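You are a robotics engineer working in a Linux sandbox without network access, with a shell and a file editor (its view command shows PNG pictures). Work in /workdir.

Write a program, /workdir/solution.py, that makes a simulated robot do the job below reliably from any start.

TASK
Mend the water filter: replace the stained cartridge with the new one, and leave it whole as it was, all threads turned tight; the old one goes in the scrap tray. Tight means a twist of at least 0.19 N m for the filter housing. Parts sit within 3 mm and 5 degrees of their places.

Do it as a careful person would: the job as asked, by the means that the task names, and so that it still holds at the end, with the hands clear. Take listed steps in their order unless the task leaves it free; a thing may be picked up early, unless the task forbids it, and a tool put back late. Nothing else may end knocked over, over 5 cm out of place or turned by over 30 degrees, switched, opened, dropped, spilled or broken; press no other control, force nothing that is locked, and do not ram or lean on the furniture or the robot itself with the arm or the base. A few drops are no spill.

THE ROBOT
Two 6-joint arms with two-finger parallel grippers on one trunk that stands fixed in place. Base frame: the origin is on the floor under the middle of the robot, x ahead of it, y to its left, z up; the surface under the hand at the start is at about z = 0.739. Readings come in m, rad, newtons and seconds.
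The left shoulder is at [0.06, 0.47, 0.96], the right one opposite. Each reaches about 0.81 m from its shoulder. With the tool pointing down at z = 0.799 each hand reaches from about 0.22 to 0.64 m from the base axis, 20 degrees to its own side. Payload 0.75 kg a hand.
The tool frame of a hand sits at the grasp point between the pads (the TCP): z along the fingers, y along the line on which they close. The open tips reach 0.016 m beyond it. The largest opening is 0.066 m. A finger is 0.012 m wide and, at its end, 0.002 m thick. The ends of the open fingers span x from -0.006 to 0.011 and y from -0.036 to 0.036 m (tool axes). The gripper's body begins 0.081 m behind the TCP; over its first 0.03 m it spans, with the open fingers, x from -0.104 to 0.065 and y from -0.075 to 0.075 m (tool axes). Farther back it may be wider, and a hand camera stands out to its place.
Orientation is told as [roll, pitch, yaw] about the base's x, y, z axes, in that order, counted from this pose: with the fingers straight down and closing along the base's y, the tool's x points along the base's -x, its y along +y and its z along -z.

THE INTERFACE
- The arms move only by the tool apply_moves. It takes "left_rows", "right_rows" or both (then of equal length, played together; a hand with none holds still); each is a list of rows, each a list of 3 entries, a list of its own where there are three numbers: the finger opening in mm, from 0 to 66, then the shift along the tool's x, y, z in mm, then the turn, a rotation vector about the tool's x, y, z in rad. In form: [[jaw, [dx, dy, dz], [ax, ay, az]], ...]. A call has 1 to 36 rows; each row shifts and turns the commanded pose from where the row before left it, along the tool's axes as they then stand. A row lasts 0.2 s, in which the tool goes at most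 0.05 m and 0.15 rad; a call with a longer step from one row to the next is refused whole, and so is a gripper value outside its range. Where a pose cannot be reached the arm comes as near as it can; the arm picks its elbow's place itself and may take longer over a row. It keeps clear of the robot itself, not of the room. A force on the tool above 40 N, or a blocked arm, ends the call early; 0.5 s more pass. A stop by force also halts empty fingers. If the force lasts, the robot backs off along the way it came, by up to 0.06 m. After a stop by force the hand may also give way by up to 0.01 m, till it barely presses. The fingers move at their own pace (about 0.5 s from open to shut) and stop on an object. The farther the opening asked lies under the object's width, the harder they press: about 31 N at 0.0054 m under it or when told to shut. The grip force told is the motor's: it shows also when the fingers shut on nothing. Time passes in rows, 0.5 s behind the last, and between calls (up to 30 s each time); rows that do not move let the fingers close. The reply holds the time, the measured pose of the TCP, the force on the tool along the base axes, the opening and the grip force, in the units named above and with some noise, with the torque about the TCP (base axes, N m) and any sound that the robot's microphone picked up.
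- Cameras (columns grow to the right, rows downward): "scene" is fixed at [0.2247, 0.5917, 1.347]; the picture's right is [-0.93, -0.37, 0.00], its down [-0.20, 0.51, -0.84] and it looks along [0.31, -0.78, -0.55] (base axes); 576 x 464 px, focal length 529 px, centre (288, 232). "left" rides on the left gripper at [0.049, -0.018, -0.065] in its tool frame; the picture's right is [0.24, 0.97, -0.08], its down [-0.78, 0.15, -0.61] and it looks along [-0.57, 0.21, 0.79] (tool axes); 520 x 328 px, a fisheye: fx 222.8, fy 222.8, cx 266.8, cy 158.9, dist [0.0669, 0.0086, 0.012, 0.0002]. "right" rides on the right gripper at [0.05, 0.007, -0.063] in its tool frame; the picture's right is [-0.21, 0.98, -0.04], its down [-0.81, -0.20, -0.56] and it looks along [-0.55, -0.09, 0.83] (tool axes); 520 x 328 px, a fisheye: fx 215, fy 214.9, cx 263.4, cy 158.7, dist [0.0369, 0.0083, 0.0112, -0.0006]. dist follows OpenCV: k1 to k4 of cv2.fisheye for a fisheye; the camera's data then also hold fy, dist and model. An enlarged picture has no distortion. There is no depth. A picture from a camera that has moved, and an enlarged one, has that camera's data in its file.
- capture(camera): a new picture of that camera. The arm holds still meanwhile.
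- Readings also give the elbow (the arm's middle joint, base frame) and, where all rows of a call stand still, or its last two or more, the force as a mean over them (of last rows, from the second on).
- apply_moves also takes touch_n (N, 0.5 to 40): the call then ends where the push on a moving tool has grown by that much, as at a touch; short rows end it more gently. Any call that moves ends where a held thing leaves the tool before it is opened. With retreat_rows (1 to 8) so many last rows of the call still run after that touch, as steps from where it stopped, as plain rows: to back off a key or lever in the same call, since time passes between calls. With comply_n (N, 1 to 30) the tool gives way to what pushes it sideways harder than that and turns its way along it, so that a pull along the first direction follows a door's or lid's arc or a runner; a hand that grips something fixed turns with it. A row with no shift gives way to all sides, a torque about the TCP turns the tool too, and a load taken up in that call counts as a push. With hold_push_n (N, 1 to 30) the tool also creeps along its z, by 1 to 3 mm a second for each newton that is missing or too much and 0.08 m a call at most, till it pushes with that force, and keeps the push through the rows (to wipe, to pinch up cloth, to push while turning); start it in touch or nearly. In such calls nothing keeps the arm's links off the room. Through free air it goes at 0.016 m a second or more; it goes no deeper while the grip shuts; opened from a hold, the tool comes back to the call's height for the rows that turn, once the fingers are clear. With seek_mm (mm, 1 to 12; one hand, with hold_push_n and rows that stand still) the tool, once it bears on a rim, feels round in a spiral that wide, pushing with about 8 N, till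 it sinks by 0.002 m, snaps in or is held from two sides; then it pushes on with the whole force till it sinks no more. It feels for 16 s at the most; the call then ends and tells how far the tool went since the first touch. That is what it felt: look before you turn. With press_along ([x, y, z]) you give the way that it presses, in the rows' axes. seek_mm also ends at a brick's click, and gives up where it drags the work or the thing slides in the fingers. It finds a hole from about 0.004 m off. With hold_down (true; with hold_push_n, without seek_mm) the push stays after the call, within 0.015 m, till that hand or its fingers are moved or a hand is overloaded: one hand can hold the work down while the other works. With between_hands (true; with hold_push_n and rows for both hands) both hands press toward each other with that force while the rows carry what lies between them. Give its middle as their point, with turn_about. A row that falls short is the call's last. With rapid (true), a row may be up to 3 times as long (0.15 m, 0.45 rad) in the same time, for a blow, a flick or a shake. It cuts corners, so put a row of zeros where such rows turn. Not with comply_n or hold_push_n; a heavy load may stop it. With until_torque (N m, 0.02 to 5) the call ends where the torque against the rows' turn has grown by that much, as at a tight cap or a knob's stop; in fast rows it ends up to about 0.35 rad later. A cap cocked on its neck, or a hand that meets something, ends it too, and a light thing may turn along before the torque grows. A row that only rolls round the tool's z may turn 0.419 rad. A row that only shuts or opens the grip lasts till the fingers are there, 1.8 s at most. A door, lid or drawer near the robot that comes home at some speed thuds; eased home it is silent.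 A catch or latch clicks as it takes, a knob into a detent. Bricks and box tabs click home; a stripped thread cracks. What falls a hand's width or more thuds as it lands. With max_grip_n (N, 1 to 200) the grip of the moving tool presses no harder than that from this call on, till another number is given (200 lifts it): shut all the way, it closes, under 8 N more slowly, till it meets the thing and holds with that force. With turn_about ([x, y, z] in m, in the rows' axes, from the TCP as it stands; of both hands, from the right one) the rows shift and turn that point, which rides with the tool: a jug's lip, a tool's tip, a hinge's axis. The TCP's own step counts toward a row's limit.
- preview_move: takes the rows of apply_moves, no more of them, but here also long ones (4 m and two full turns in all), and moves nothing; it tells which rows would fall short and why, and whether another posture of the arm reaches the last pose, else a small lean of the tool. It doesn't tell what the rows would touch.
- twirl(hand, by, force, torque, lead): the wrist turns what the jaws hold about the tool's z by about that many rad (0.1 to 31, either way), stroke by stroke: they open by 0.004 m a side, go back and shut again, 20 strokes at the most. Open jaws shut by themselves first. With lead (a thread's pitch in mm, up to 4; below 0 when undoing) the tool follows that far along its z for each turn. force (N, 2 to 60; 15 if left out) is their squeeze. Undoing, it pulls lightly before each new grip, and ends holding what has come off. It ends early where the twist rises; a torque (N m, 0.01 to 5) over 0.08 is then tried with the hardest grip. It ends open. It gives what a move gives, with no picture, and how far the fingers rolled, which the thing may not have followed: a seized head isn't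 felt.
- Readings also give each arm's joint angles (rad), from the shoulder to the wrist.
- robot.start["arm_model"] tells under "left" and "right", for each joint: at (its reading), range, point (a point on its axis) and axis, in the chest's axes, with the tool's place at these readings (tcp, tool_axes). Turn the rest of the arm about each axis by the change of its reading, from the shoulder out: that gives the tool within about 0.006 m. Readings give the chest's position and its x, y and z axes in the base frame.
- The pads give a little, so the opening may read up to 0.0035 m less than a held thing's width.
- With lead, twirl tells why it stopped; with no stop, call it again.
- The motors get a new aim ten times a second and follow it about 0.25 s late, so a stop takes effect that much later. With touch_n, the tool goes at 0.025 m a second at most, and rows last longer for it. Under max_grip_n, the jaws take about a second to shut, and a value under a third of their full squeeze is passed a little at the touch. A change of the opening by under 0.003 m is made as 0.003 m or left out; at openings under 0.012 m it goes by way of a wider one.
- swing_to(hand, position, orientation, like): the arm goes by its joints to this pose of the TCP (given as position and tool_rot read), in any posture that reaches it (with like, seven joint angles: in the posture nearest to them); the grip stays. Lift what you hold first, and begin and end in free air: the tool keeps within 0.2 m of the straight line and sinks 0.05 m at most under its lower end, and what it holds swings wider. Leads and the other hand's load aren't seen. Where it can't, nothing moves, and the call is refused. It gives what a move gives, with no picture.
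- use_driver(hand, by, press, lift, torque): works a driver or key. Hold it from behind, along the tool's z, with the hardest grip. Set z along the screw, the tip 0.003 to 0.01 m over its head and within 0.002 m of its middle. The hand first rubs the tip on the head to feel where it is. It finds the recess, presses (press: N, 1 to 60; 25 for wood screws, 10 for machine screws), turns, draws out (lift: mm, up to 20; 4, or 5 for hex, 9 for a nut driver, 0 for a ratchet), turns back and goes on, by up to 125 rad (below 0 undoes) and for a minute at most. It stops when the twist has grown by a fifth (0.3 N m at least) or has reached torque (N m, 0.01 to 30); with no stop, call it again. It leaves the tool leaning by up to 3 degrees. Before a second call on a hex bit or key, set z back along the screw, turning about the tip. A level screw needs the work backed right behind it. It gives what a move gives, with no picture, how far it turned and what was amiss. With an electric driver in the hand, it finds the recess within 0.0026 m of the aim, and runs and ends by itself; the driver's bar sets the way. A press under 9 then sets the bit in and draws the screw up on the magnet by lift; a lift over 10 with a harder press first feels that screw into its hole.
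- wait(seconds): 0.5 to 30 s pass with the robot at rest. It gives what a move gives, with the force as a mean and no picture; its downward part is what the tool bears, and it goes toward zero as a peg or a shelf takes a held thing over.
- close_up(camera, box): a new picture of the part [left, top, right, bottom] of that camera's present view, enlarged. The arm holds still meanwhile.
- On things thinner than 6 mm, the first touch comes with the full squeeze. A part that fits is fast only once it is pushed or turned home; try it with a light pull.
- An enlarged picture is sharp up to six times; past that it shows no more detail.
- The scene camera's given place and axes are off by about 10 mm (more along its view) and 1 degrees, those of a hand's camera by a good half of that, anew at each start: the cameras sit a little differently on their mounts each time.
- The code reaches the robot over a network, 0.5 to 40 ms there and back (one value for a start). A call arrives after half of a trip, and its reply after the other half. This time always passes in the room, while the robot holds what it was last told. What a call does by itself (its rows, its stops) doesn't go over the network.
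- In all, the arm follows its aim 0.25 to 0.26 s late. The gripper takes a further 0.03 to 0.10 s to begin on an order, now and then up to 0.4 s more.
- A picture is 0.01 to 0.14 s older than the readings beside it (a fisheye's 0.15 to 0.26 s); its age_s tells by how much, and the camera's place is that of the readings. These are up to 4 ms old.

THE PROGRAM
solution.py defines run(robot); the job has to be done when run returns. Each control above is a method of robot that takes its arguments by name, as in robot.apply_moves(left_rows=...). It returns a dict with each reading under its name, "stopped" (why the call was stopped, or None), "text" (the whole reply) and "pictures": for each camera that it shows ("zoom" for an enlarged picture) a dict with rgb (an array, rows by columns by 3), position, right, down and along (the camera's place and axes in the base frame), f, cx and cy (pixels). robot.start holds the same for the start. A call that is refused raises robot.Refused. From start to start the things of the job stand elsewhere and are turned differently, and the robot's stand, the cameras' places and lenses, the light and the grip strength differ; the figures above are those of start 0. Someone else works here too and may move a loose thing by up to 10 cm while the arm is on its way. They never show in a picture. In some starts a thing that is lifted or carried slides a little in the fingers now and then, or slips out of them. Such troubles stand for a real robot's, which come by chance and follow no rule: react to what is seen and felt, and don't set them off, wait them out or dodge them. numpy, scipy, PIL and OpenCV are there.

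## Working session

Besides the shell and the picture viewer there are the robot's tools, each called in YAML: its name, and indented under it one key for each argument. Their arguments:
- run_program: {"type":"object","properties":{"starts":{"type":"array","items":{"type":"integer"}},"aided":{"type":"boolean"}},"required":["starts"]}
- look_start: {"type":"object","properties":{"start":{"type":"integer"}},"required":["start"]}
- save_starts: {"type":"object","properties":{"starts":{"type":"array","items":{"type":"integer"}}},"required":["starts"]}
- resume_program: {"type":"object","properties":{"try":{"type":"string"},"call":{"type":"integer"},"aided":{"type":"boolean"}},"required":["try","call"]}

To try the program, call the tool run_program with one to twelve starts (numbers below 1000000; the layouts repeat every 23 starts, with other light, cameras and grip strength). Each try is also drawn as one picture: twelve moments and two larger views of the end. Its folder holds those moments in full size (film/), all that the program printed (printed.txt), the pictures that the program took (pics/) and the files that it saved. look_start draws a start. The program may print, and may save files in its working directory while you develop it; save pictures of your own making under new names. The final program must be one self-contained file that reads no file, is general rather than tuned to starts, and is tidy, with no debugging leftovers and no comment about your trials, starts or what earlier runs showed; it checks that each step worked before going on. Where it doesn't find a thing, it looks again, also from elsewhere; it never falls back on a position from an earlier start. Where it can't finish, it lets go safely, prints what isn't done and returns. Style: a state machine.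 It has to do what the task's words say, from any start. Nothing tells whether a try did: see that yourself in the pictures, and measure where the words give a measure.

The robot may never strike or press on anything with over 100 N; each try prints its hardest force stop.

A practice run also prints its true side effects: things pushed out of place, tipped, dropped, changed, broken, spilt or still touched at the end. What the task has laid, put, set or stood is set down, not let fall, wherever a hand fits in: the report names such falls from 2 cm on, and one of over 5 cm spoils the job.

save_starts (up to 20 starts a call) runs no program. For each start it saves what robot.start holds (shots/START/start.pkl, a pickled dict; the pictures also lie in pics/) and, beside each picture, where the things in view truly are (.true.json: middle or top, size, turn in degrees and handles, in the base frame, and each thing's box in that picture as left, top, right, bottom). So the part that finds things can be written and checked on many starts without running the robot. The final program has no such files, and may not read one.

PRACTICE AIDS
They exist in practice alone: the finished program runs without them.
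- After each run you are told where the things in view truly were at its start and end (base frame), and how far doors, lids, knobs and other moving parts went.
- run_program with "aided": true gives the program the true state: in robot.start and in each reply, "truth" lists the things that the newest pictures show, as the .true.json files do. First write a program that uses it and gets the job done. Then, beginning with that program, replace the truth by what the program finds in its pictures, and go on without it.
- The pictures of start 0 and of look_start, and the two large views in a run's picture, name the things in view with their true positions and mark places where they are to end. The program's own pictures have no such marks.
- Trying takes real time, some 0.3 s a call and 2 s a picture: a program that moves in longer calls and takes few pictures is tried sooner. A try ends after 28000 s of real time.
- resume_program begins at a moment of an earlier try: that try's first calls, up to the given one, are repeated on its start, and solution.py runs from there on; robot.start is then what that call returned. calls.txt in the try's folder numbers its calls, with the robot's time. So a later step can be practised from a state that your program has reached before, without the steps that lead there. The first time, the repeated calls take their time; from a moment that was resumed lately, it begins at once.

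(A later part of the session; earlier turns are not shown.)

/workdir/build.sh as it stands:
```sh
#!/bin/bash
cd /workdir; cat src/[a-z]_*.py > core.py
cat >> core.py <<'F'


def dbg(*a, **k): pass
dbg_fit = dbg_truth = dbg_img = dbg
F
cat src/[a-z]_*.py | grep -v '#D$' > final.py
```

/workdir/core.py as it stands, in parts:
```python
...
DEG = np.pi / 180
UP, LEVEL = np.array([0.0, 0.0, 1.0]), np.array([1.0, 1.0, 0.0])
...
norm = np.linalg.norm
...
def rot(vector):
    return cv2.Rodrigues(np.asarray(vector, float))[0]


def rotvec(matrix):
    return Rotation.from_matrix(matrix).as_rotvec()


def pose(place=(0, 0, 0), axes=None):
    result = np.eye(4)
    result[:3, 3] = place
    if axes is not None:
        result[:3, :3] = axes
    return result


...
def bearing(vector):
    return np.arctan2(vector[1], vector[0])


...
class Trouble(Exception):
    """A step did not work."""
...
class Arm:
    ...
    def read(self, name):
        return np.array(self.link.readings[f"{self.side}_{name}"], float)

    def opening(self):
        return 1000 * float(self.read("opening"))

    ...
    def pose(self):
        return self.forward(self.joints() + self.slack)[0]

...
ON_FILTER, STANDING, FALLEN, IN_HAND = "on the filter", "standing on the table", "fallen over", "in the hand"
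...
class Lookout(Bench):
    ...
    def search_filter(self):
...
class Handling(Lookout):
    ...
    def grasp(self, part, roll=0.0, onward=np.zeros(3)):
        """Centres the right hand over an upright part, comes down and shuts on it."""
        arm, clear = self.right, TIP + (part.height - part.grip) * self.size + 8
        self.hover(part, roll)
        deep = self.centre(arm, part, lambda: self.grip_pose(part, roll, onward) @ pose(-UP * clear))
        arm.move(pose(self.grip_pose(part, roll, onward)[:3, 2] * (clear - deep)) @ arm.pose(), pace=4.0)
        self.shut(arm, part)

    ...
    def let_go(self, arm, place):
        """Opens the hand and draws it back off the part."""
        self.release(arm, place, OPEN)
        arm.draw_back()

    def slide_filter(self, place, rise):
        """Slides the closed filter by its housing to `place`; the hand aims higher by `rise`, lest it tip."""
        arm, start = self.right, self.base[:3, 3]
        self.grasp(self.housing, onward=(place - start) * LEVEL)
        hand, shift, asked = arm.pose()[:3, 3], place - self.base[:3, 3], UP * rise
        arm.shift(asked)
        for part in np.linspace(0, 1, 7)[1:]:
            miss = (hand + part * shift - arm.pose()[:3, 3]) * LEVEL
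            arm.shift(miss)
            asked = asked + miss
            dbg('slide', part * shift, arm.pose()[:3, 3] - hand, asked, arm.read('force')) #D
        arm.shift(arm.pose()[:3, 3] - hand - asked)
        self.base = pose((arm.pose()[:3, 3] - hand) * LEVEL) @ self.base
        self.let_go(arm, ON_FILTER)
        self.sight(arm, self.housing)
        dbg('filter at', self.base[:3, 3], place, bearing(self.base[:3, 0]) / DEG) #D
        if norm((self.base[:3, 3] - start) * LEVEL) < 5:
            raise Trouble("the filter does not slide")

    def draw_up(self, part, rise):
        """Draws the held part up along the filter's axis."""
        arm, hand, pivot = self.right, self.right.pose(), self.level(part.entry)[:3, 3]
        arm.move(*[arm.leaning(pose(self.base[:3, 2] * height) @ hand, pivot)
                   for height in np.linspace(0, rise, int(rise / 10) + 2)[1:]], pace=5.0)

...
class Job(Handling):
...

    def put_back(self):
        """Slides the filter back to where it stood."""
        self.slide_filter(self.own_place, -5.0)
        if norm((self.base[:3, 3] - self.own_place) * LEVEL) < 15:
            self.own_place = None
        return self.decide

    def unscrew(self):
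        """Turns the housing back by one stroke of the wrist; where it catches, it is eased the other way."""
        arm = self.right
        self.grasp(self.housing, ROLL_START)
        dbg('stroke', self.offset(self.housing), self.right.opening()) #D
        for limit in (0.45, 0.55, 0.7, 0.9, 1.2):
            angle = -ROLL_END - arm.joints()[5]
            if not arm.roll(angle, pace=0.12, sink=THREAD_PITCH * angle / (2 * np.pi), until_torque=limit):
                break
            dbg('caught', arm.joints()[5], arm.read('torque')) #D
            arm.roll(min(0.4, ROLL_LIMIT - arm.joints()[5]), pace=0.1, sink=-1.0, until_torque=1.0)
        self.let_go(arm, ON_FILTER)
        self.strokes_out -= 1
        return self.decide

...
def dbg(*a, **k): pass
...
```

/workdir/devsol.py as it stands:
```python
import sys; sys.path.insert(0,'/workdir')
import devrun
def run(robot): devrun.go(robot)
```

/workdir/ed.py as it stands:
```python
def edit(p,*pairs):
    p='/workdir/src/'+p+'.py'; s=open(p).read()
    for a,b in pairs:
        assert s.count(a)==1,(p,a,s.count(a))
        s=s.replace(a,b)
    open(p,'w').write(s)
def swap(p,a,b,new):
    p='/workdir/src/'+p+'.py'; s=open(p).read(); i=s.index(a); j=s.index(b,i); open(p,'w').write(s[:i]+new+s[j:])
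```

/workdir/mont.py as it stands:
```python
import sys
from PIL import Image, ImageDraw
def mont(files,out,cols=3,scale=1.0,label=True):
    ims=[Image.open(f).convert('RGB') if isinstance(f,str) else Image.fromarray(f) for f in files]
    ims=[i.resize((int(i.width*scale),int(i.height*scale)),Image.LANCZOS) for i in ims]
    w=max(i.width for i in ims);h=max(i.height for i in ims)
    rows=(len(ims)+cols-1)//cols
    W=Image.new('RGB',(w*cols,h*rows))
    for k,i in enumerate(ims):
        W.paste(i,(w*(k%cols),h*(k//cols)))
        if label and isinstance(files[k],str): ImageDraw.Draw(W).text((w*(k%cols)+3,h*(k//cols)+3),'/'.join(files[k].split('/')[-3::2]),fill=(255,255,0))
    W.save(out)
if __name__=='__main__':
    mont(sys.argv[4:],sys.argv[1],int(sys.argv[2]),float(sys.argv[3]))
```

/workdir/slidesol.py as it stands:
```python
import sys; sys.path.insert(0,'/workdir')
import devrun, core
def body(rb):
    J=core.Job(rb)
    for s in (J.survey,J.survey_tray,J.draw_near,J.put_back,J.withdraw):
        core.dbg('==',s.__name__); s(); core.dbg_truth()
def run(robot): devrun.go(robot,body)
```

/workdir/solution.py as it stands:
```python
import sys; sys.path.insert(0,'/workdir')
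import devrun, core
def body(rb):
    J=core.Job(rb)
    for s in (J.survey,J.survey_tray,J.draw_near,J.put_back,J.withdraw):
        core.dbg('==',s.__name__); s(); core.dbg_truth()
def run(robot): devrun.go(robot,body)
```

```bash
cd /workdir && for s in 12 35; do sed -n '/== draw_near/,$p' runs/049_start$s/dbg.txt | grep "pic\|true\|filter at" | tail -22 | cut -c1-140; done; cat ov.py; ls runs/049_start12/ov | tail -3;  ls runs/049_start35/ov | tail -3
```

```text
    pic 15 filter [0. 1.] [  0 144] 
    pic 15 top housingTrue [1.] [76] 
    pic 16 filter [0. 1.] [  0 144] 
    pic 16 top housingTrue [1.] [73] 
    pic 17 filter [0. 1.] [  0 146] 
    pic 17 top housingTrue [1.] [76] 
    pic 18 filter [0.   0.99] [  0 142] 
    pic 18 top housingTrue [1.] [63] 
filter at [368.03  -6.18 745.27] [361.8   -4.21 745.98] -103.23011395213959
   true filter housing [0.371, -0.008, 0.849] -99.0 0 [0.779, 0.918]
   true stained cartridge [0.371, -0.008, 0.836] -105.0 0 [0.779, 0.893]
   true water filter [0.396, 0.051, 0.845] -105.0 0 [0.743, 0.947]
    pic 19 filter [0.   0.98] [  0 130] 
    pic 19 top housingTrue [0.99] [73] 
    pic 20 filter [0. 1.] [  0 137] 
    pic 20 top housingTrue [1.] [74] 
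    pic 21 filter [0.   0.99] [  0 138] 
    pic 21 top housingTrue [1.] [73] 
    pic 22 filter NONE
   true filter housing [0.431, 0.033, 0.849] -88.0 0 [0.779, 0.918]
   true stained cartridge [0.431, 0.033, 0.836] -93.0 0 [0.779, 0.893]
   true water filter [0.443, 0.096, 0.845] -93.0 0 [0.743, 0.947]
    pic 17 filter [0. 1.] [  0 142] 
    pic 17 top housingTrue [1.] [62] 
    pic 18 filter [0. 1.] [  0 141] 
    pic 18 top housingTrue [1.] [61] 
    pic 19 filter [0. 1.] [  0 140] 
    pic 19 top housingTrue [1.] [61] 
    pic 20 filter [0. 1.] [  0 126] 
    pic 20 top housingTrue [1.] [54] 
filter at [364.39  -5.66 746.36] [361.05  -3.96 746.42] -104.73118130900599
   true filter housing [0.367, -0.01, 0.849] -99.0 0 [0.779, 0.918]
   true stained cartridge [0.367, -0.01, 0.836] -106.0 0 [0.779, 0.893]
   true water filter [0.393, 0.049, 0.845] -106.0 0 [0.743, 0.947]
    pic 21 filter [0. 1.] [  0 100] 
    pic 21 top housingTrue [1.] [62] 
    pic 22 filter [0.   0.98] [  0 136] 
    pic 22 top housingTrue [0.98] [62] 
    pic 23 filter NONE
   true filter housing [0.42, 0.021, 0.849] -85.0 0 [0.779, 0.918]
   true stained cartridge [0.42, 0.021, 0.836] -91.0 0 [0.779, 0.893]
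   true water filter [0.43, 0.084, 0.845] -91.0 0 [0.743, 0.947]
import sys,glob
from mont import mont
run=sorted(glob.glob(f'/workdir/runs/*{sys.argv[1]}'))[-1]
fs=[f'{run}/ov/{int(a.rstrip("m")):03d}{"_m" if a.endswith("m") else ""}.jpg' for a in sys.argv[2:]]
mont(fs,'/tmp/a.png',min(len(fs),3) if len(fs)<7 else 4,1 if len(fs)<7 else .8,False)
020.jpg
021.jpg
022.jpg
021.jpg
022.jpg
023.jpg
```

```bash
cd /workdir && python - <<'F'
from ed import *
swap('g_hands','    def slide_filter(','    def draw_up(','''    def slide_filter(self, place, rise):
        """Slides the closed filter by its housing to `place`; the hand aims higher by `rise`, lest it tip."""
        arm, start = self.right, self.base[:3, 3]
        self.grasp(self.housing, onward=(place - start) * LEVEL)
        hand, shift, asked = arm.pose(), place - self.base[:3, 3], UP * rise
        arm.shift(asked)
        for part in np.linspace(0, 1, int(norm(shift) / 14) + 3)[1:]:
            miss = (part * shift - (arm.pose() - hand)[:3, 3]) * LEVEL
            arm.shift(miss)
            asked = asked + miss
            dbg('slide', part * shift, (arm.pose() - hand)[:3, 3], asked, arm.read('force'), arm.opening()) #D
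        arm.shift((arm.pose() - hand)[:3, 3] - asked)
        turn = rot(UP * rotvec(arm.pose()[:3, :3] @ hand[:3, :3].T))
        self.base = pose(self.base[:3, 3] + (arm.pose() - hand)[:3, 3] * LEVEL, turn @ self.base[:3, :3])
        dbg('filter thought', self.base[:3, 3], place, bearing(self.base[:3, 0]) / DEG) #D
        self.let_go(arm, ON_FILTER)
        self.search_filter()
        dbg('filter at', self.base[:3, 3], place, bearing(self.base[:3, 0]) / DEG) #D
        if norm((self.base[:3, 3] - start) * LEVEL) < 5:
            raise Trouble("the filter does not slide")

''')
swap('h_job','    def put_back(','    def unscrew(','''    def put_back(self):
        """Slides the filter back to where it stood, in short pushes that the grip can bear."""
        way = self.own_place - self.base[:3, 3]
        self.slide_filter(self.base[:3, 3] + way / np.ceil(norm(way) / 55), 2.0)
        if norm((self.own_place - self.base[:3, 3]) * LEVEL) < 15:
            self.own_place = None
        return self.decide

''')
F
./build.sh; sed -i 's/J.draw_near,J.put_back,/J.draw_near,J.put_back,J.put_back,/' slidesol.py; cp slidesol.py solution.py; sed -n '/^def find_moved/,/^def l/p' src/c_vision.py
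```

```text
def find_moved(view, shape, frame, covers=()):
    """The best fit of something that was shoved over the table from `frame`, or None."""
    frames = [view.slide(shape, frame @ pose(axes=rot(UP * yaw)), 120.0, covers)
              for yaw in np.arange(-42, 43, 7) * DEG]
    return best_of([view.refine(shape, frame, covers) for frame in frames], count=20)


def lying_guesses(view, radius, length, band, height, area, step=3.0, most=5):
```

run_program:
  starts: [12,35,58]
  aided: true

```text
start 12: the program ran to its end; ended at 168 s after 126 calls; force stops 0; side effects: none; picture: runs/050_start12/film.png
truly, at the start (base frame, m): new cartridge middle [0.424, -0.122, 0.801], turned -37.0 degrees; filter housing middle [0.437, 0.039, 0.848], turned -97.0 degrees; stained cartridge middle [0.437, 0.039, 0.836], turned -97.0 degrees; scrap top [0.556, 0.314, 0.747], turned -95.0 degrees; water filter middle [0.454, 0.1, 0.845], turned -97.0 degrees; scrap tray middle [0.556, 0.314, 0.76], turned -95.0 degrees
truly, at the end (base frame, m): new cartridge middle [0.424, -0.122, 0.801], turned -37.0 degrees; filter housing middle [0.436, 0.039, 0.849], turned -89.0 degrees; stained cartridge middle [0.437, 0.039, 0.836], turned -92.0 degrees; scrap top [0.556, 0.314, 0.747], turned -95.0 degrees; water filter middle [0.447, 0.102, 0.845], turned -91.0 degrees; caddy shelf middle [0.46, -0.454, 0.761], turned -101.0 degrees; scrap tray middle [0.556, 0.314, 0.76], turned -95.0 degrees; sample bag middle [0.637, -0.415, 0.829]; top nut middle [0.417, 0.558, 0.752], turned -127.0 degrees

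start 35: the program ran to its end; ended at 167 s after 126 calls; force stops 0; side effects: none; picture: runs/050_start35/film.png
truly, at the start (base frame, m): new cartridge middle [0.424, -0.122, 0.801], turned -37.0 degrees; filter housing middle [0.437, 0.039, 0.848], turned -97.0 degrees; stained cartridge middle [0.437, 0.039, 0.836], turned -97.0 degrees; scrap top [0.556, 0.314, 0.747], turned -95.0 degrees; water filter middle [0.454, 0.1, 0.845], turned -97.0 degrees
truly, at the end (base frame, m): new cartridge middle [0.424, -0.122, 0.801], turned -37.0 degrees; filter housing middle [0.431, 0.039, 0.849], turned -91.0 degrees; stained cartridge middle [0.431, 0.039, 0.836], turned -95.0 degrees; scrap top [0.556, 0.314, 0.747], turned -95.0 degrees; water filter middle [0.445, 0.101, 0.845], turned -95.0 degrees; caddy shelf middle [0.46, -0.454, 0.761], turned -101.0 degrees; scrap tray middle [0.556, 0.314, 0.76], turned -95.0 degrees; sample bag middle [0.637, -0.415, 0.829]; top nut middle [0.417, 0.558, 0.752], turned -127.0 degrees

start 58: the program ran to its end; ended at 165 s after 120 calls; force stops 0; side effects: none; picture: runs/050_start58/film.png
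truly, at the start (base frame, m): new cartridge middle [0.424, -0.122, 0.801], turned -37.0 degrees; centring cap middle [0.437, 0.039, 0.897], turned -97.0 degrees; filter housing middle [0.437, 0.039, 0.848], turned -97.0 degrees; stained cartridge middle [0.437, 0.039, 0.836], turned -97.0 degrees; scrap top [0.555, 0.314, 0.747], turned -95.0 degrees; water filter middle [0.454, 0.101, 0.845], turned -97.0 degrees
truly, at the end (base frame, m): new cartridge middle [0.424, -0.122, 0.801], turned -37.0 degrees; centring cap middle [0.429, 0.017, 0.897], turned -84.0 degrees; filter housing middle [0.43, 0.018, 0.849], turned -81.0 degrees; stained cartridge middle [0.43, 0.018, 0.836], turned -84.0 degrees; scrap top [0.555, 0.314, 0.747], turned -95.0 degrees; water filter middle [0.432, 0.082, 0.845], turned -84.0 degrees; caddy shelf middle [0.461, -0.454, 0.761], turned -101.0 degrees; scrap tray middle [0.555, 0.314, 0.76], turned -95.0 degrees; sample bag middle [0.637, -0.415, 0.829]; top nut middle [0.417, 0.558, 0.752], turned -127.0 degrees
```

```bash
cd /workdir && for s in 12 35 58; do sed -n '/filter thought/,$p' runs/050_start$s/dbg.txt | cut -c1-160 | grep -v "File\|^    [a-z(]\|true stained\|grasp miss" | head -60; done
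```

```text
filter thought [364.88  -4.48 746.96] [362.06  -4.38 746.76] -98.19610799117659
filter at [363.03  -2.47 747.81] [362.06  -4.38 746.76] -103.44688815450671
   true filter housing [0.368, -0.005, 0.849] -98.0 0 [0.779, 0.918]
   true water filter [0.393, 0.054, 0.845] -105.0 0 [0.743, 0.947]
== put_back
slide [8.19 5.92 0.31] [ 0.86  0.96 -0.04] [8.29 5.81 2.  ] [-13.9 -20.    5.1] 61.800000000000004
slide [16.37 11.83  0.62] [12.95 13.76  0.64] [23.8  16.68  2.  ] [-17.5 -22.8   4.3] 61.800000000000004
slide [24.56 17.75  0.93] [22.51 18.42 -0.09] [35.4  20.67  2.  ] [-15.9 -19.4   5. ] 61.800000000000004
slide [32.75 23.66  1.23] [39.16 22.74  0.39] [45.64 25.91  2.  ] [-13.7 -18.1   4.3] 61.1
filter thought [403.56  18.28 746.05] [397.79  20.43 747.29] -102.04047049181649
filter at [399.05  14.39 747.84] [397.79  20.43 747.29] -94.5703048839906
   true filter housing [0.404, 0.011, 0.849] -90.0 0 [0.779, 0.918]
   true water filter [0.419, 0.073, 0.845] -96.0 0 [0.743, 0.947]
== put_back
slide [6.3  6.01 0.04] [ 0.41  0.91 -0.03] [6.5  6.11 2.  ] [-11.5 -17.    3. ] 61.1
slide [12.6  12.02  0.08] [11.62 11.15 -0.29] [18.7  17.23  2.  ] [-14.6 -20.7   3.7] 61.1
slide [18.9  18.04  0.11] [19.3  17.04 -0.14] [25.98 24.12  2.  ] [-14.2 -20.9   2.2] 61.1
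slide [25.21 24.05  0.15] [27.88 24.24 -0.69] [31.88 31.13  2.  ] [-13.2 -20.8   2.5] 61.1
slide [31.51 30.06  0.19] [33.36 29.93 -0.74] [35.51 36.95  2.  ] [ -9.4 -15.6   1.9] 61.1
filter thought [434.05  42.58 746.57] [432.56  43.33 746.76] -93.70045662466708
filter at [431.3   42.6  747.17] [432.56  43.33 746.76] -89.85087519509757
   true filter housing [0.436, 0.039, 0.849] -89.0 0 [0.779, 0.918]
   true water filter [0.447, 0.102, 0.845] -91.0 0 [0.743, 0.947]
== withdraw
filter thought [364.82  -5.28 746.69] [361.39  -4.17 746.69] -98.98828710114812
filter at [364.42  -2.15 747.89] [361.39  -4.17 746.69] -104.33653995464041
   true filter housing [0.368, -0.007, 0.849] -99.0 0 [0.779, 0.918]
   true water filter [0.393, 0.052, 0.845] -105.0 0 [0.743, 0.947]
== put_back
slide [8.29 6.18 0.3 ] [0.45 1.08 0.02] [8.39 6.17 2.  ] [-13.3 -19.3   4.2] 61.9
slide [16.58 12.35  0.59] [13.57 15.02 -0.4 ] [24.52 17.45  2.  ] [-15.2 -18.7   3.1] 61.9
slide [24.86 18.53  0.89] [21.93 22.5  -0.01] [35.81 20.95  2.  ] [-13.6 -17.3   2.9] 61.9
slide [33.15 24.7   1.19] [28.91 27.17 -0.15] [47.03 23.15  2.  ] [-14.3 -16.8   2. ] 61.9
filter thought [393.39  23.19 746.1 ] [398.38  21.07 747.29] -102.49662306292898
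filter at [391.57  23.46 747.13] [398.38  21.07 747.29] -101.77611451675743
   true filter housing [0.396, 0.018, 0.849] -97.0 0 [0.779, 0.918]
   true water filter [0.418, 0.078, 0.845] -103.0 0 [0.743, 0.947]
== put_back
slide [7.9  4.55 0.11] [ 0.81  1.02 -0.17] [7.9  4.55 2.  ] [-13.6 -19.4   5. ] 61.5
slide [15.8   9.09  0.21] [19.58  5.44 -0.07] [22.9  12.61  2.  ] [-13.9 -20.1   4.6] 60.900000000000006
slide [23.71 13.64  0.32] [24.63 12.83  0.25] [27.03 20.81  2.  ] [-15.  -23.1   5. ] 60.900000000000006
slide [31.61 18.18  0.43] [31.72 20.13 -0.28] [34.01 26.16  2.  ] [-14.7 -19.9   3.4] 60.900000000000006
slide [39.51 22.73  0.54] [37.13 24.95 -0.43] [41.8  28.75  2.  ] [-12.2 -17.6   1.7] 60.900000000000006
filter thought [429.27  45.69 746.16] [432.33  44.28 746.69] -100.32143258860017
filter at [426.28  44.99 747.52] [432.33  44.28 746.69] -93.78648395187714
   true filter housing [0.431, 0.039, 0.849] -91.0 0 [0.779, 0.918]
   true water filter [0.445, 0.101, 0.845] -95.0 0 [0.743, 0.947]
== withdraw
filter thought [365.95  -4.11 745.66] [360.96  -3.65 745.18] -99.35831764834305
filter at [365.92   0.46 746.85] [360.96  -3.65 745.18] -101.20832530102413
   true centring cap [0.371, -0.004, 0.897] -103.0 0 [0.885, 0.909]
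   true filter housing [0.37, -0.005, 0.849] -99.0 0 [0.779, 0.918]
   true water filter [0.393, 0.055, 0.845] -103.0 0 [0.743, 0.947]
== put_back
slide [7.9  6.   0.23] [0.48 1.01 0.04] [8.1 6.  2. ] [-12.8 -18.4   4.2] 61.800000000000004
slide [15.8  12.    0.47] [24.1   6.83 -0.59] [23.43 16.98  2.  ] [-12.4 -20.3   3.4] 60.900000000000006
slide [23.71 17.99  0.7 ] [30.87 13.15 -0.99] [23.03 28.15  2.  ] [-12.5 -22.2   2.7] 60.900000000000006
slide [31.61 23.99  0.93] [37.98 23.86 -1.41] [23.77 38.99  2.  ] [ -4.7 -15.3   0.2] 60.900000000000006
filter thought [405.42  22.65 745.08] [398.98  22.79 746.02] -101.84244400550415
filter at [398.91  15.58 747.01] [398.98  22.79 746.02] -90.75674824042885
   true centring cap [0.403, 0.009, 0.897] -92.0 0 [0.885, 0.909]
   true filter housing [0.403, 0.01, 0.849] -89.0 0 [0.779, 0.918]
   true water filter [0.415, 0.073, 0.845] -92.0 0 [0.743, 0.947]
== put_back
slide [ 6.42  6.31 -0.03] [1.25 1.44 0.27] [6.42 6.31 2.  ] [-13.5 -20.9   6.1] 61.400000000000006
slide [12.84 12.62 -0.07] [13.96 11.67 -0.47] [18.01 17.48  2.  ] [-13.4 -20.9   3. ] 61.199999999999996
slide [19.25 18.93 -0.1 ] [24.59 15.74 -1.45] [23.3  24.74  2.  ] [-11.9 -19.8   3.4] 61.3
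slide [25.67 25.24 -0.14] [34.83 22.53 -1.33] [24.38 34.23  2.  ] [ -6.7 -14.9  -0.3] 57.4
slide [32.09 31.54 -0.17] [40.35 26.86 -1.16] [21.64 43.25  2.  ] [-2.2 -9.6  4. ] 54.300000000000004
filter thought [440.13  41.13 745.35] [432.04  45.12 745.18] -91.34458750535879
filter at [425.45  24.14 746.59] [432.04  45.12 745.18] -82.68475485310654
   true centring cap [0.429, 0.017, 0.897] -84.0 0 [0.885, 0.909]
   true filter housing [0.43, 0.018, 0.849] -81.0 0 [0.779, 0.918]
   true water filter [0.432, 0.082, 0.845] -84.0 0 [0.743, 0.947]
== withdraw
```

```bash
cd /workdir && python - <<'F'
from ed import *
edit('g_hands',('''        hand, shift, asked = arm.pose(), place - self.base[:3, 3], UP * rise
''','''        hand, width, shift, asked = arm.pose(), arm.opening(), place - self.base[:3, 3], UP * rise
'''),
('''arm.read('force'), arm.opening()) #D
        arm.shift((''','''arm.read('force'), arm.opening()) #D
            if arm.opening() < width - 2:
                break
        arm.shift(('''))
edit('h_job',('* LEVEL) < 15:','* LEVEL) < 18:'))
F
./build.sh; ls runs/044_start16/pics | grep png | wc -l; ls runs/044_start16/pics | grep png | tail -62 | tr '\n' ' '; cat mont.py
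```

```text
91
122_zoom.png 125_zoom.png 137_zoom.png 140_zoom.png 143_zoom.png 147_zoom.png 150_zoom.png 155_zoom.png 161_zoom.png 164_zoom.png 168_zoom.png 171_zoom.png 174_zoom.png 177_zoom.png 181_zoom.png 184_zoom.png 187_zoom.png 202_zoom.png 206_zoom.png 209_zoom.png 212_zoom.png 215_zoom.png 221_zoom.png 224_zoom.png 226_zoom.png 235_zoom.png 238_zoom.png 242_zoom.png 245_zoom.png 248_zoom.png 251_zoom.png 255_zoom.png 258_zoom.png 270_zoom.png 273_zoom.png 276_zoom.png 280_zoom.png 283_zoom.png 286_zoom.png 289_zoom.png 293_zoom.png 296_zoom.png 299_zoom.png 302_zoom.png 306_zoom.png 309_zoom.png 312_zoom.png 315_zoom.png 318_zoom.png 321_zoom.png 327_zoom.png 329_zoom.png 336_zoom.png 339_zoom.png 343_zoom.png 346_zoom.png 349_zoom.png 352_zoom.png 355_zoom.png 359_zoom.png 362_zoom.png 365_zoom.png import sys
from PIL import Image, ImageDraw
def mont(files,out,cols=3,scale=1.0,label=True):
    ims=[Image.open(f).convert('RGB') if isinstance(f,str) else Image.fromarray(f) for f in files]
    ims=[i.resize((int(i.width*scale),int(i.height*scale)),Image.LANCZOS) for i in ims]
    w=max(i.width for i in ims);h=max(i.height for i in ims)
    rows=(len(ims)+cols-1)//cols
    W=Image.new('RGB',(w*cols,h*rows))
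    for k,i in enumerate(ims):
        W.paste(i,(w*(k%cols),h*(k//cols)))
        if label and isinstance(files[k],str): ImageDraw.Draw(W).text((w*(k%cols)+3,h*(k//cols)+3),'/'.join(files[k].split('/')[-3::2]),fill=(255,255,0))
    W.save(out)
if __name__=='__main__':
    mont(sys.argv[4:],sys.argv[1],int(sys.argv[2]),float(sys.argv[3]))
```

```bash
cd /workdir && python mont.py /tmp/a.png 4 0.5 $(for n in 209 224 226 238 258 273 296 321 327 329 336 339; do echo runs/044_start16/pics/${n}_zoom.png; done); sed -n '224,236p;258,271p;321,337p' runs/044_start16/calls.txt | tr '\n' ';'
```

```text
224 341.5 s apply_moves;225 343.9 s apply_moves;226 348.6 s apply_moves;227 350.1 s wait;228 351.4 s apply_moves;229 353.4 s apply_moves;230 354.3 s apply_moves;231 357.1 s apply_moves;232 358.1 s wait;233 358.2 s close_up;234 361.3 s apply_moves;235 362.4 s wait;236 362.4 s close_up;258 403.4 s apply_moves;259 404.5 s wait;260 404.5 s close_up;261 406.0 s apply_moves;262 407.1 s wait;263 407.1 s close_up;264 427.4 s apply_moves;265 428.4 s wait;266 428.5 s close_up;267 430.5 s apply_moves;268 431.6 s wait;269 431.6 s close_up;270 434.6 s apply_moves;271 435.6 s wait;321 511.0 s wait;322 511.0 s close_up;323 515.5 s apply_moves;
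```

View /tmp/a.png

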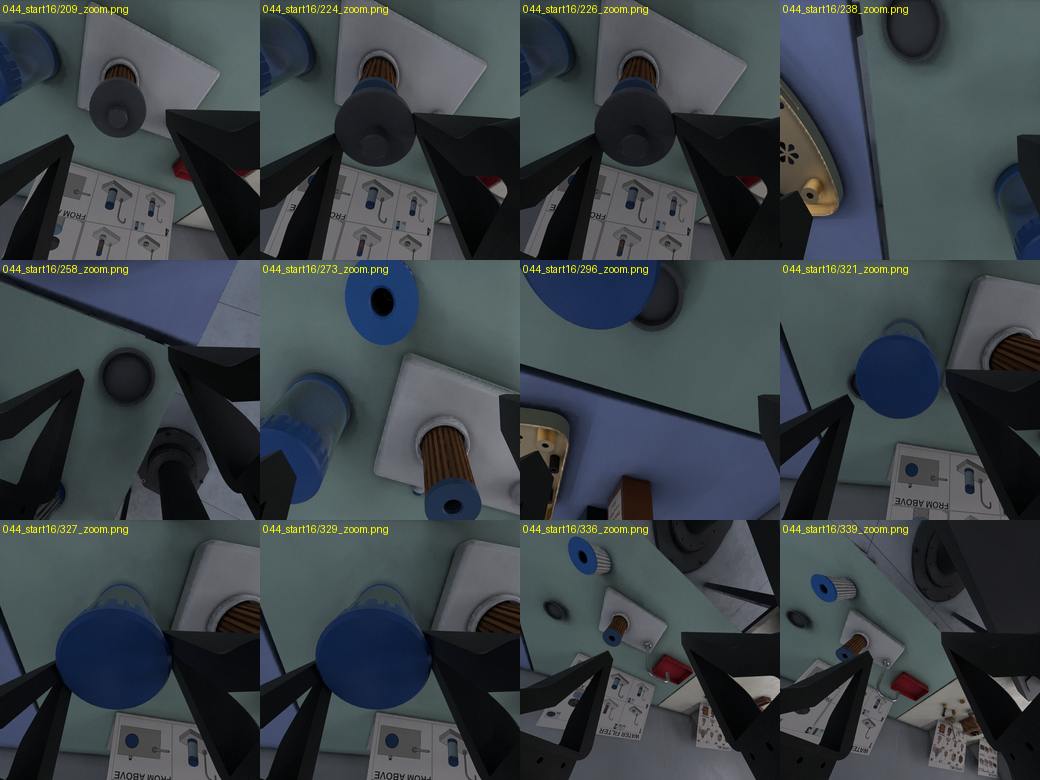

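```bash
cd /workdir && cp devsol.py solution.py; cat summ.py
```

```text
import sys,glob,re
for d in sorted(glob.glob(f'/workdir/runs/{sys.argv[1]}_*'),key=lambda d:int(d.split('start')[1])):
    L=open(d+'/dbg.txt').read().split('\n');st='';n=int(d.split('start')[1]);print('#',n,'layout',n%23)
    for i,l in enumerate(L):
        if l.startswith('=='): st=l.split()[1]
        if '!!' in l or re.match(r'\S*(Error|Trouble)',l) or (len(sys.argv)>2 and re.search(sys.argv[2],l)): print('  ',st,':',l.strip()[:230].replace('; the commanded pose is now the measured one',''))
    print('   last',st)
```

run_program:
  starts: [12,35,58,13,14,15,17,18,19,20,21,22]
  aided: true

```text
start 12: the program ran to its end; ended at 724 s after 546 calls; force stops 0; side effects: none; picture: runs/051_start12/film.png
truly, at the start (base frame, m): new cartridge middle [0.424, -0.122, 0.801], turned -37.0 degrees; filter housing middle [0.437, 0.039, 0.848], turned -97.0 degrees; stained cartridge middle [0.437, 0.039, 0.836], turned -97.0 degrees; scrap top [0.556, 0.314, 0.747], turned -95.0 degrees; water filter middle [0.454, 0.1, 0.845], turned -97.0 degrees; scrap tray middle [0.556, 0.314, 0.76], turned -95.0 degrees
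truly, at the end (base frame, m): new cartridge middle [0.433, 0.038, 0.836], turned -9.0 degrees; filter housing middle [0.433, 0.038, 0.848], turned 48.0 degrees; stained cartridge middle [0.543, 0.312, 0.768], turned -5.0 degrees; scrap top [0.556, 0.314, 0.747], turned -95.0 degrees; water filter middle [0.442, 0.101, 0.845], turned -90.0 degrees; caddy shelf middle [0.46, -0.454, 0.761], turned -101.0 degrees; scrap tray middle [0.556, 0.314, 0.76], turned -95.0 degrees; sample bag middle [0.637, -0.415, 0.829]; top nut middle [0.417, 0.558, 0.752], turned -127.0 degrees
The housing is tightened with 0.37 N m.
The filter is mended and the stained cartridge is in the scrap tray.

start 35: the program ran to its end; ended at 714 s after 538 calls; force stops 0; side effects: none; picture: runs/051_start35/film.png
truly, at the start (base frame, m): new cartridge middle [0.424, -0.122, 0.801], turned -37.0 degrees; filter housing middle [0.437, 0.039, 0.848], turned -97.0 degrees; stained cartridge middle [0.437, 0.039, 0.836], turned -97.0 degrees; scrap top [0.556, 0.314, 0.747], turned -95.0 degrees; water filter middle [0.454, 0.1, 0.845], turned -97.0 degrees
truly, at the end (base frame, m): new cartridge middle [0.433, 0.039, 0.836], turned -63.0 degrees; filter housing middle [0.433, 0.039, 0.848], turned 46.0 degrees; stained cartridge middle [0.543, 0.314, 0.768], turned -5.0 degrees; scrap top [0.556, 0.314, 0.747], turned -95.0 degrees; water filter middle [0.445, 0.102, 0.845], turned -92.0 degrees; caddy shelf middle [0.46, -0.454, 0.761], turned -101.0 degrees; scrap tray middle [0.556, 0.314, 0.76], turned -95.0 degrees; sample bag middle [0.637, -0.415, 0.829]; top nut middle [0.417, 0.558, 0.752], turned -127.0 degrees
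The housing is tightened with 0.37 N m.
The filter is mended and the stained cartridge is in the scrap tray.

start 58: the program ran to its end; ended at 1366 s after 973 calls; force stops 0; side effects: none; picture: runs/051_start58/film.png
truly, at the start (base frame, m): new cartridge middle [0.424, -0.122, 0.801], turned -37.0 degrees; centring cap middle [0.437, 0.039, 0.897], turned -97.0 degrees; filter housing middle [0.437, 0.039, 0.848], turned -97.0 degrees; stained cartridge middle [0.437, 0.039, 0.836], turned -97.0 degrees; scrap top [0.555, 0.314, 0.747], turned -95.0 degrees; water filter middle [0.454, 0.101, 0.845], turned -97.0 degrees
truly, at the end (base frame, m): new cartridge middle [0.452, 0.024, 0.836], turned 3.0 degrees; centring cap middle [0.451, 0.023, 0.897], turned -75.0 degrees; filter housing middle [0.452, 0.024, 0.848], turned 61.0 degrees; stained cartridge middle [0.553, 0.312, 0.768], turned -5.0 degrees; scrap top [0.555, 0.314, 0.747], turned -95.0 degrees; water filter middle [0.448, 0.088, 0.845], turned -79.0 degrees; caddy shelf middle [0.461, -0.454, 0.761], turned -101.0 degrees; scrap tray middle [0.555, 0.314, 0.76], turned -95.0 degrees; sample bag middle [0.637, -0.415, 0.829]
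The housing is tightened with 0.37 N m.
put_back: the filter does not slide
put_back: the filter does not slide
put_back: the filter does not slide
put_back: the filter does not slide
put_back: the filter does not slide
put_back: the filter does not slide
put_back: the filter does not slide
put_back: the filter does not slide
put_back: the filter does not slide
put_back: the filter does not slide
put_back: the filter does not slide
put_back: the filter does not slide
put_back: the filter does not slide
put_back: the filter does not slide
put_back: the filter does not slide
put_back: the filter does not slide
put_back: the filter does not slide
put_back: the filter does not slide
The filter is mended and the stained cartridge is in the scrap tray.

start 13: the program ran to its end; ended at 566 s after 441 calls; force stops 0; side effects: none; picture: runs/051_start13/film.png
truly, at the start (base frame, m): new cartridge middle [0.431, -0.383, 0.794], turned 180.0 degrees; centring cap middle [0.439, -0.157, 0.881], turned -79.0 degrees; filter housing middle [0.439, -0.157, 0.838], turned -79.0 degrees; stained cartridge middle [0.439, -0.157, 0.826], turned -79.0 degrees; scrap top [0.533, 0.082, 0.747], turned -84.0 degrees; water filter middle [0.436, -0.1, 0.835], turned -79.0 degrees; scrap tray middle [0.533, 0.082, 0.761], turned -84.0 degrees; top nut middle [0.467, 0.324, 0.752], turned -58.0 degrees; sample bag middle [0.604, -0.681, 0.825]; caddy shelf middle [0.383, -0.708, 0.761], turned -148.0 degrees
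truly, at the end (base frame, m): new cartridge middle [0.438, -0.157, 0.826], turned -154.0 degrees; centring cap middle [0.438, -0.157, 0.881], turned -78.0 degrees; filter housing middle [0.438, -0.157, 0.838], turned -171.0 degrees; stained cartridge middle [0.53, 0.082, 0.766], turned -19.0 degrees; scrap top [0.533, 0.082, 0.747], turned -84.0 degrees; water filter middle [0.434, -0.099, 0.835], turned -78.0 degrees; top nut middle [0.467, 0.324, 0.752], turned -58.0 degrees; thrust collar middle [0.479, 0.424, 0.748], turned -83.0 degrees; scrap tray middle [0.533, 0.082, 0.761], turned -84.0 degrees
The housing is tightened with 0.38 N m.
The filter is mended and the stained cartridge is in the scrap tray.

start 14: the program ran to its end; ended at 598 s after 456 calls; force stops 0; side effects: none; picture: runs/051_start14/film.png
truly, at the start (base frame, m): new cartridge middle [0.437, -0.206, 0.794], turned -137.0 degrees; filter housing middle [0.444, -0.082, 0.841], turned -71.0 degrees; stained cartridge middle [0.444, -0.082, 0.828], turned -71.0 degrees; scrap top [0.55, 0.221, 0.743], turned -89.0 degrees; water filter middle [0.433, -0.021, 0.838], turned -71.0 degrees; scrap tray middle [0.55, 0.221, 0.756], turned -89.0 degrees; sample bag middle [0.637, -0.527, 0.821]; caddy shelf middle [0.407, -0.592, 0.758], turned -123.0 degrees
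truly, at the end (base frame, m): new cartridge middle [0.444, -0.082, 0.828], turned -129.0 degrees; filter housing middle [0.445, -0.082, 0.841], turned 126.0 degrees; stained cartridge middle [0.55, 0.216, 0.763], turned 1.0 degrees; scrap top [0.55, 0.221, 0.743], turned -89.0 degrees; water filter middle [0.433, -0.021, 0.838], turned -71.0 degrees; scrap tray middle [0.55, 0.221, 0.756], turned -89.0 degrees; thrust collar middle [0.388, 0.542, 0.745], turned -131.0 degrees
The housing is tightened with 0.37 N m.
The filter is mended and the stained cartridge is in the scrap tray.

start 15: the program ran to its end; ended at 602 s after 456 calls; force stops 0; side effects: none; picture: runs/051_start15/film.png
truly, at the start (base frame, m): new cartridge middle [0.453, -0.202, 0.804], turned -14.0 degrees; filter housing middle [0.473, -0.092, 0.851], turned -88.0 degrees; stained cartridge middle [0.473, -0.092, 0.838], turned -88.0 degrees; scrap top [0.545, 0.198, 0.753], turned -75.0 degrees; water filter middle [0.479, -0.031, 0.848], turned -88.0 degrees; sample bag middle [0.555, -0.519, 0.836]; leaflet middle [0.753, -0.154, 0.89], turned -87.0 degrees; scrap tray middle [0.545, 0.198, 0.767], turned -75.0 degrees
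truly, at the end (base frame, m): new cartridge middle [0.473, -0.093, 0.838], turned -6.0 degrees; filter housing middle [0.473, -0.093, 0.851], turned -18.0 degrees; stained cartridge middle [0.538, 0.191, 0.773], turned 15.0 degrees; scrap top [0.545, 0.198, 0.753], turned -75.0 degrees; water filter middle [0.48, -0.031, 0.848], turned -88.0 degrees; scrap tray middle [0.545, 0.198, 0.767], turned -75.0 degrees; sample bag middle [0.555, -0.519, 0.836]; top nut middle [0.567, 0.444, 0.759], turned -113.0 degrees
The housing is tightened with 0.36 N m.
The filter is mended and the stained cartridge is in the scrap tray.

start 17: the program ran to its end; ended at 572 s after 434 calls; force stops 0; side effects: none; picture: runs/051_start17/film.png
truly, at the start (base frame, m): new cartridge middle [0.475, -0.279, 0.786], turned 143.0 degrees; filter housing middle [0.502, -0.115, 0.831], turned -79.0 degrees; stained cartridge middle [0.502, -0.115, 0.819], turned -79.0 degrees; scrap top [0.545, 0.166, 0.735], turned -104.0 degrees; water filter middle [0.498, -0.054, 0.828], turned -79.0 degrees; scrap tray middle [0.545, 0.166, 0.749], turned -104.0 degrees
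truly, at the end (base frame, m): new cartridge middle [0.502, -0.115, 0.819], turned 156.0 degrees; filter housing middle [0.502, -0.115, 0.831], turned 86.0 degrees; stained cartridge middle [0.541, 0.163, 0.755], turned -14.0 degrees; scrap top [0.545, 0.166, 0.735], turned -104.0 degrees; top nut middle [0.489, 0.408, 0.741], turned -114.0 degrees; scrap tray middle [0.545, 0.166, 0.749], turned -104.0 degrees; water filter middle [0.498, -0.055, 0.828], turned -79.0 degrees; thrust collar middle [0.515, 0.465, 0.737], turned -99.0 degrees
The housing is tightened with 0.36 N m.
The filter is mended and the stained cartridge is in the scrap tray.

start 18: the program ran to its end; ended at 595 s after 444 calls; force stops 0; side effects: none; picture: runs/051_start18/film.png
truly, at the start (base frame, m): new cartridge middle [0.525, -0.204, 0.784], turned -63.0 degrees; filter housing middle [0.423, -0.045, 0.827], turned -101.0 degrees; stained cartridge middle [0.423, -0.045, 0.816], turned -101.0 degrees; scrap top [0.486, 0.235, 0.738], turned -90.0 degrees; water filter middle [0.441, 0.009, 0.824], turned -101.0 degrees; scrap tray middle [0.486, 0.235, 0.752], turned -90.0 degrees; leaflet middle [0.716, 0.06, 0.866], turned -101.0 degrees
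truly, at the end (base frame, m): new cartridge middle [0.422, -0.045, 0.816], turned -43.0 degrees; filter housing middle [0.422, -0.045, 0.827], turned 104.0 degrees; stained cartridge middle [0.479, 0.234, 0.757], turned 0.0 degrees; scrap top [0.486, 0.235, 0.738], turned -90.0 degrees; scrap tray middle [0.486, 0.235, 0.752], turned -90.0 degrees; water filter middle [0.44, 0.009, 0.824], turned -100.0 degrees
park: the centring cap is not in the right hand
The housing is tightened with 0.36 N m.
The filter is mended and the stained cartridge is in the scrap tray.

start 19: the program ran to its end; ended at 578 s after 444 calls; force stops 0; side effects: none; picture: runs/051_start19/film.png
truly, at the start (base frame, m): new cartridge middle [0.263, -0.251, 0.799], turned 154.0 degrees; filter housing middle [0.393, -0.081, 0.845], turned -82.0 degrees; stained cartridge middle [0.393, -0.081, 0.833], turned -82.0 degrees; scrap top [0.524, 0.176, 0.748], turned -96.0 degrees; water filter middle [0.393, -0.02, 0.842], turned -82.0 degrees; scrap tray middle [0.524, 0.176, 0.761], turned -96.0 degrees; leaflet middle [0.701, -0.021, 0.87], turned -91.0 degrees
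truly, at the end (base frame, m): new cartridge middle [0.393, -0.081, 0.833], turned 156.0 degrees; filter housing middle [0.394, -0.081, 0.845], turned -101.0 degrees; stained cartridge middle [0.521, 0.172, 0.768], turned -5.0 degrees; scrap top [0.524, 0.176, 0.748], turned -96.0 degrees; water filter middle [0.393, -0.02, 0.842], turned -82.0 degrees; scrap tray middle [0.524, 0.176, 0.761], turned -96.0 degrees; top nut middle [0.492, 0.421, 0.754], turned -138.0 degrees; thrust collar middle [0.434, 0.48, 0.75], turned -82.0 degrees; crank grip middle [0.501, 0.497, 0.762], turned -131.0 degrees
The housing is tightened with 0.36 N m.
The filter is mended and the stained cartridge is in the scrap tray.

start 20: the program ran to its end; ended at 598 s after 455 calls; force stops 0; side effects: none; picture: runs/051_start20/film.png
truly, at the start (base frame, m): new cartridge middle [0.483, -0.271, 0.791], turned 133.0 degrees; centring cap middle [0.463, -0.091, 0.877], turned -85.0 degrees; filter housing middle [0.463, -0.091, 0.834], turned -85.0 degrees; stained cartridge middle [0.463, -0.091, 0.823], turned -85.0 degrees; scrap top [0.656, 0.144, 0.743], turned -99.0 degrees; water filter middle [0.466, -0.033, 0.831], turned -85.0 degrees
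truly, at the end (base frame, m): new cartridge middle [0.465, -0.091, 0.823], turned 151.0 degrees; centring cap middle [0.464, -0.091, 0.877], turned -80.0 degrees; filter housing middle [0.465, -0.091, 0.834], turned 73.0 degrees; stained cartridge middle [0.658, 0.141, 0.762], turned -8.0 degrees; scrap top [0.647, 0.147, 0.743], turned -99.0 degrees; top nut middle [0.478, 0.441, 0.749], turned -85.0 degrees; water filter middle [0.467, -0.033, 0.831], turned -84.0 degrees; thrust collar middle [0.471, 0.518, 0.745], turned -51.0 degrees
The housing is tightened with 0.36 N m.
The filter is mended and the stained cartridge is in the scrap tray.

start 21: the program ran to its end; ended at 622 s after 474 calls; force stops 0; side effects: none; picture: runs/051_start21/film.png
truly, at the start (base frame, m): new cartridge middle [0.48, -0.218, 0.803], turned 75.0 degrees; filter housing middle [0.48, -0.077, 0.852], turned -85.0 degrees; stained cartridge middle [0.48, -0.077, 0.839], turned -85.0 degrees; scrap top [0.574, 0.235, 0.749], turned -102.0 degrees; water filter middle [0.483, -0.012, 0.849], turned -85.0 degrees; scrap tray middle [0.574, 0.235, 0.763], turned -102.0 degrees
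truly, at the end (base frame, m): new cartridge middle [0.471, -0.078, 0.839], turned 78.0 degrees; filter housing middle [0.471, -0.078, 0.852], turned 54.0 degrees; stained cartridge middle [0.579, 0.237, 0.77], turned -12.0 degrees; scrap top [0.574, 0.235, 0.749], turned -102.0 degrees; water filter middle [0.47, -0.013, 0.849], turned -81.0 degrees; scrap tray middle [0.574, 0.235, 0.763], turned -102.0 degrees
fit_new: the right arm was stopped: stopped in row 7 (right hand): the held thing left the tool; the commanded pose is now the measured one
The housing is tightened with 0.36 N m.
The filter is mended and the stained cartridge is in the scrap tray.

start 22: the program ran to its end; ended at 670 s after 493 calls; force stops 0; side effects: none; picture: runs/051_start22/film.png
truly, at the start (base frame, m): new cartridge middle [0.422, -0.23, 0.8], turned 57.0 degrees; filter housing middle [0.417, -0.072, 0.846], turned -70.0 degrees; stained cartridge middle [0.417, -0.072, 0.834], turned -70.0 degrees; scrap top [0.442, 0.202, 0.748], turned -66.0 degrees; water filter middle [0.403, -0.011, 0.843], turned -70.0 degrees; scrap tray middle [0.442, 0.202, 0.762], turned -66.0 degrees; leaflet middle [0.706, -0.148, 0.887], turned -98.0 degrees
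truly, at the end (base frame, m): new cartridge middle [0.417, -0.072, 0.834], turned 72.0 degrees; filter housing middle [0.417, -0.072, 0.846], turned -109.0 degrees; stained cartridge middle [0.454, 0.205, 0.768], turned 25.0 degrees; scrap top [0.442, 0.202, 0.748], turned -66.0 degrees; scrap tray middle [0.442, 0.202, 0.762], turned -66.0 degrees; water filter middle [0.403, -0.011, 0.843], turned -70.0 degrees; top nut middle [0.428, 0.506, 0.754], turned -92.0 degrees
fit_cap: the right arm was stopped: stopped in row 11 (right hand): the held thing left the tool; the commanded pose is now the measured one
The housing is tightened with 0.36 N m.
The filter is mended and the stained cartridge is in the scrap tray.
```

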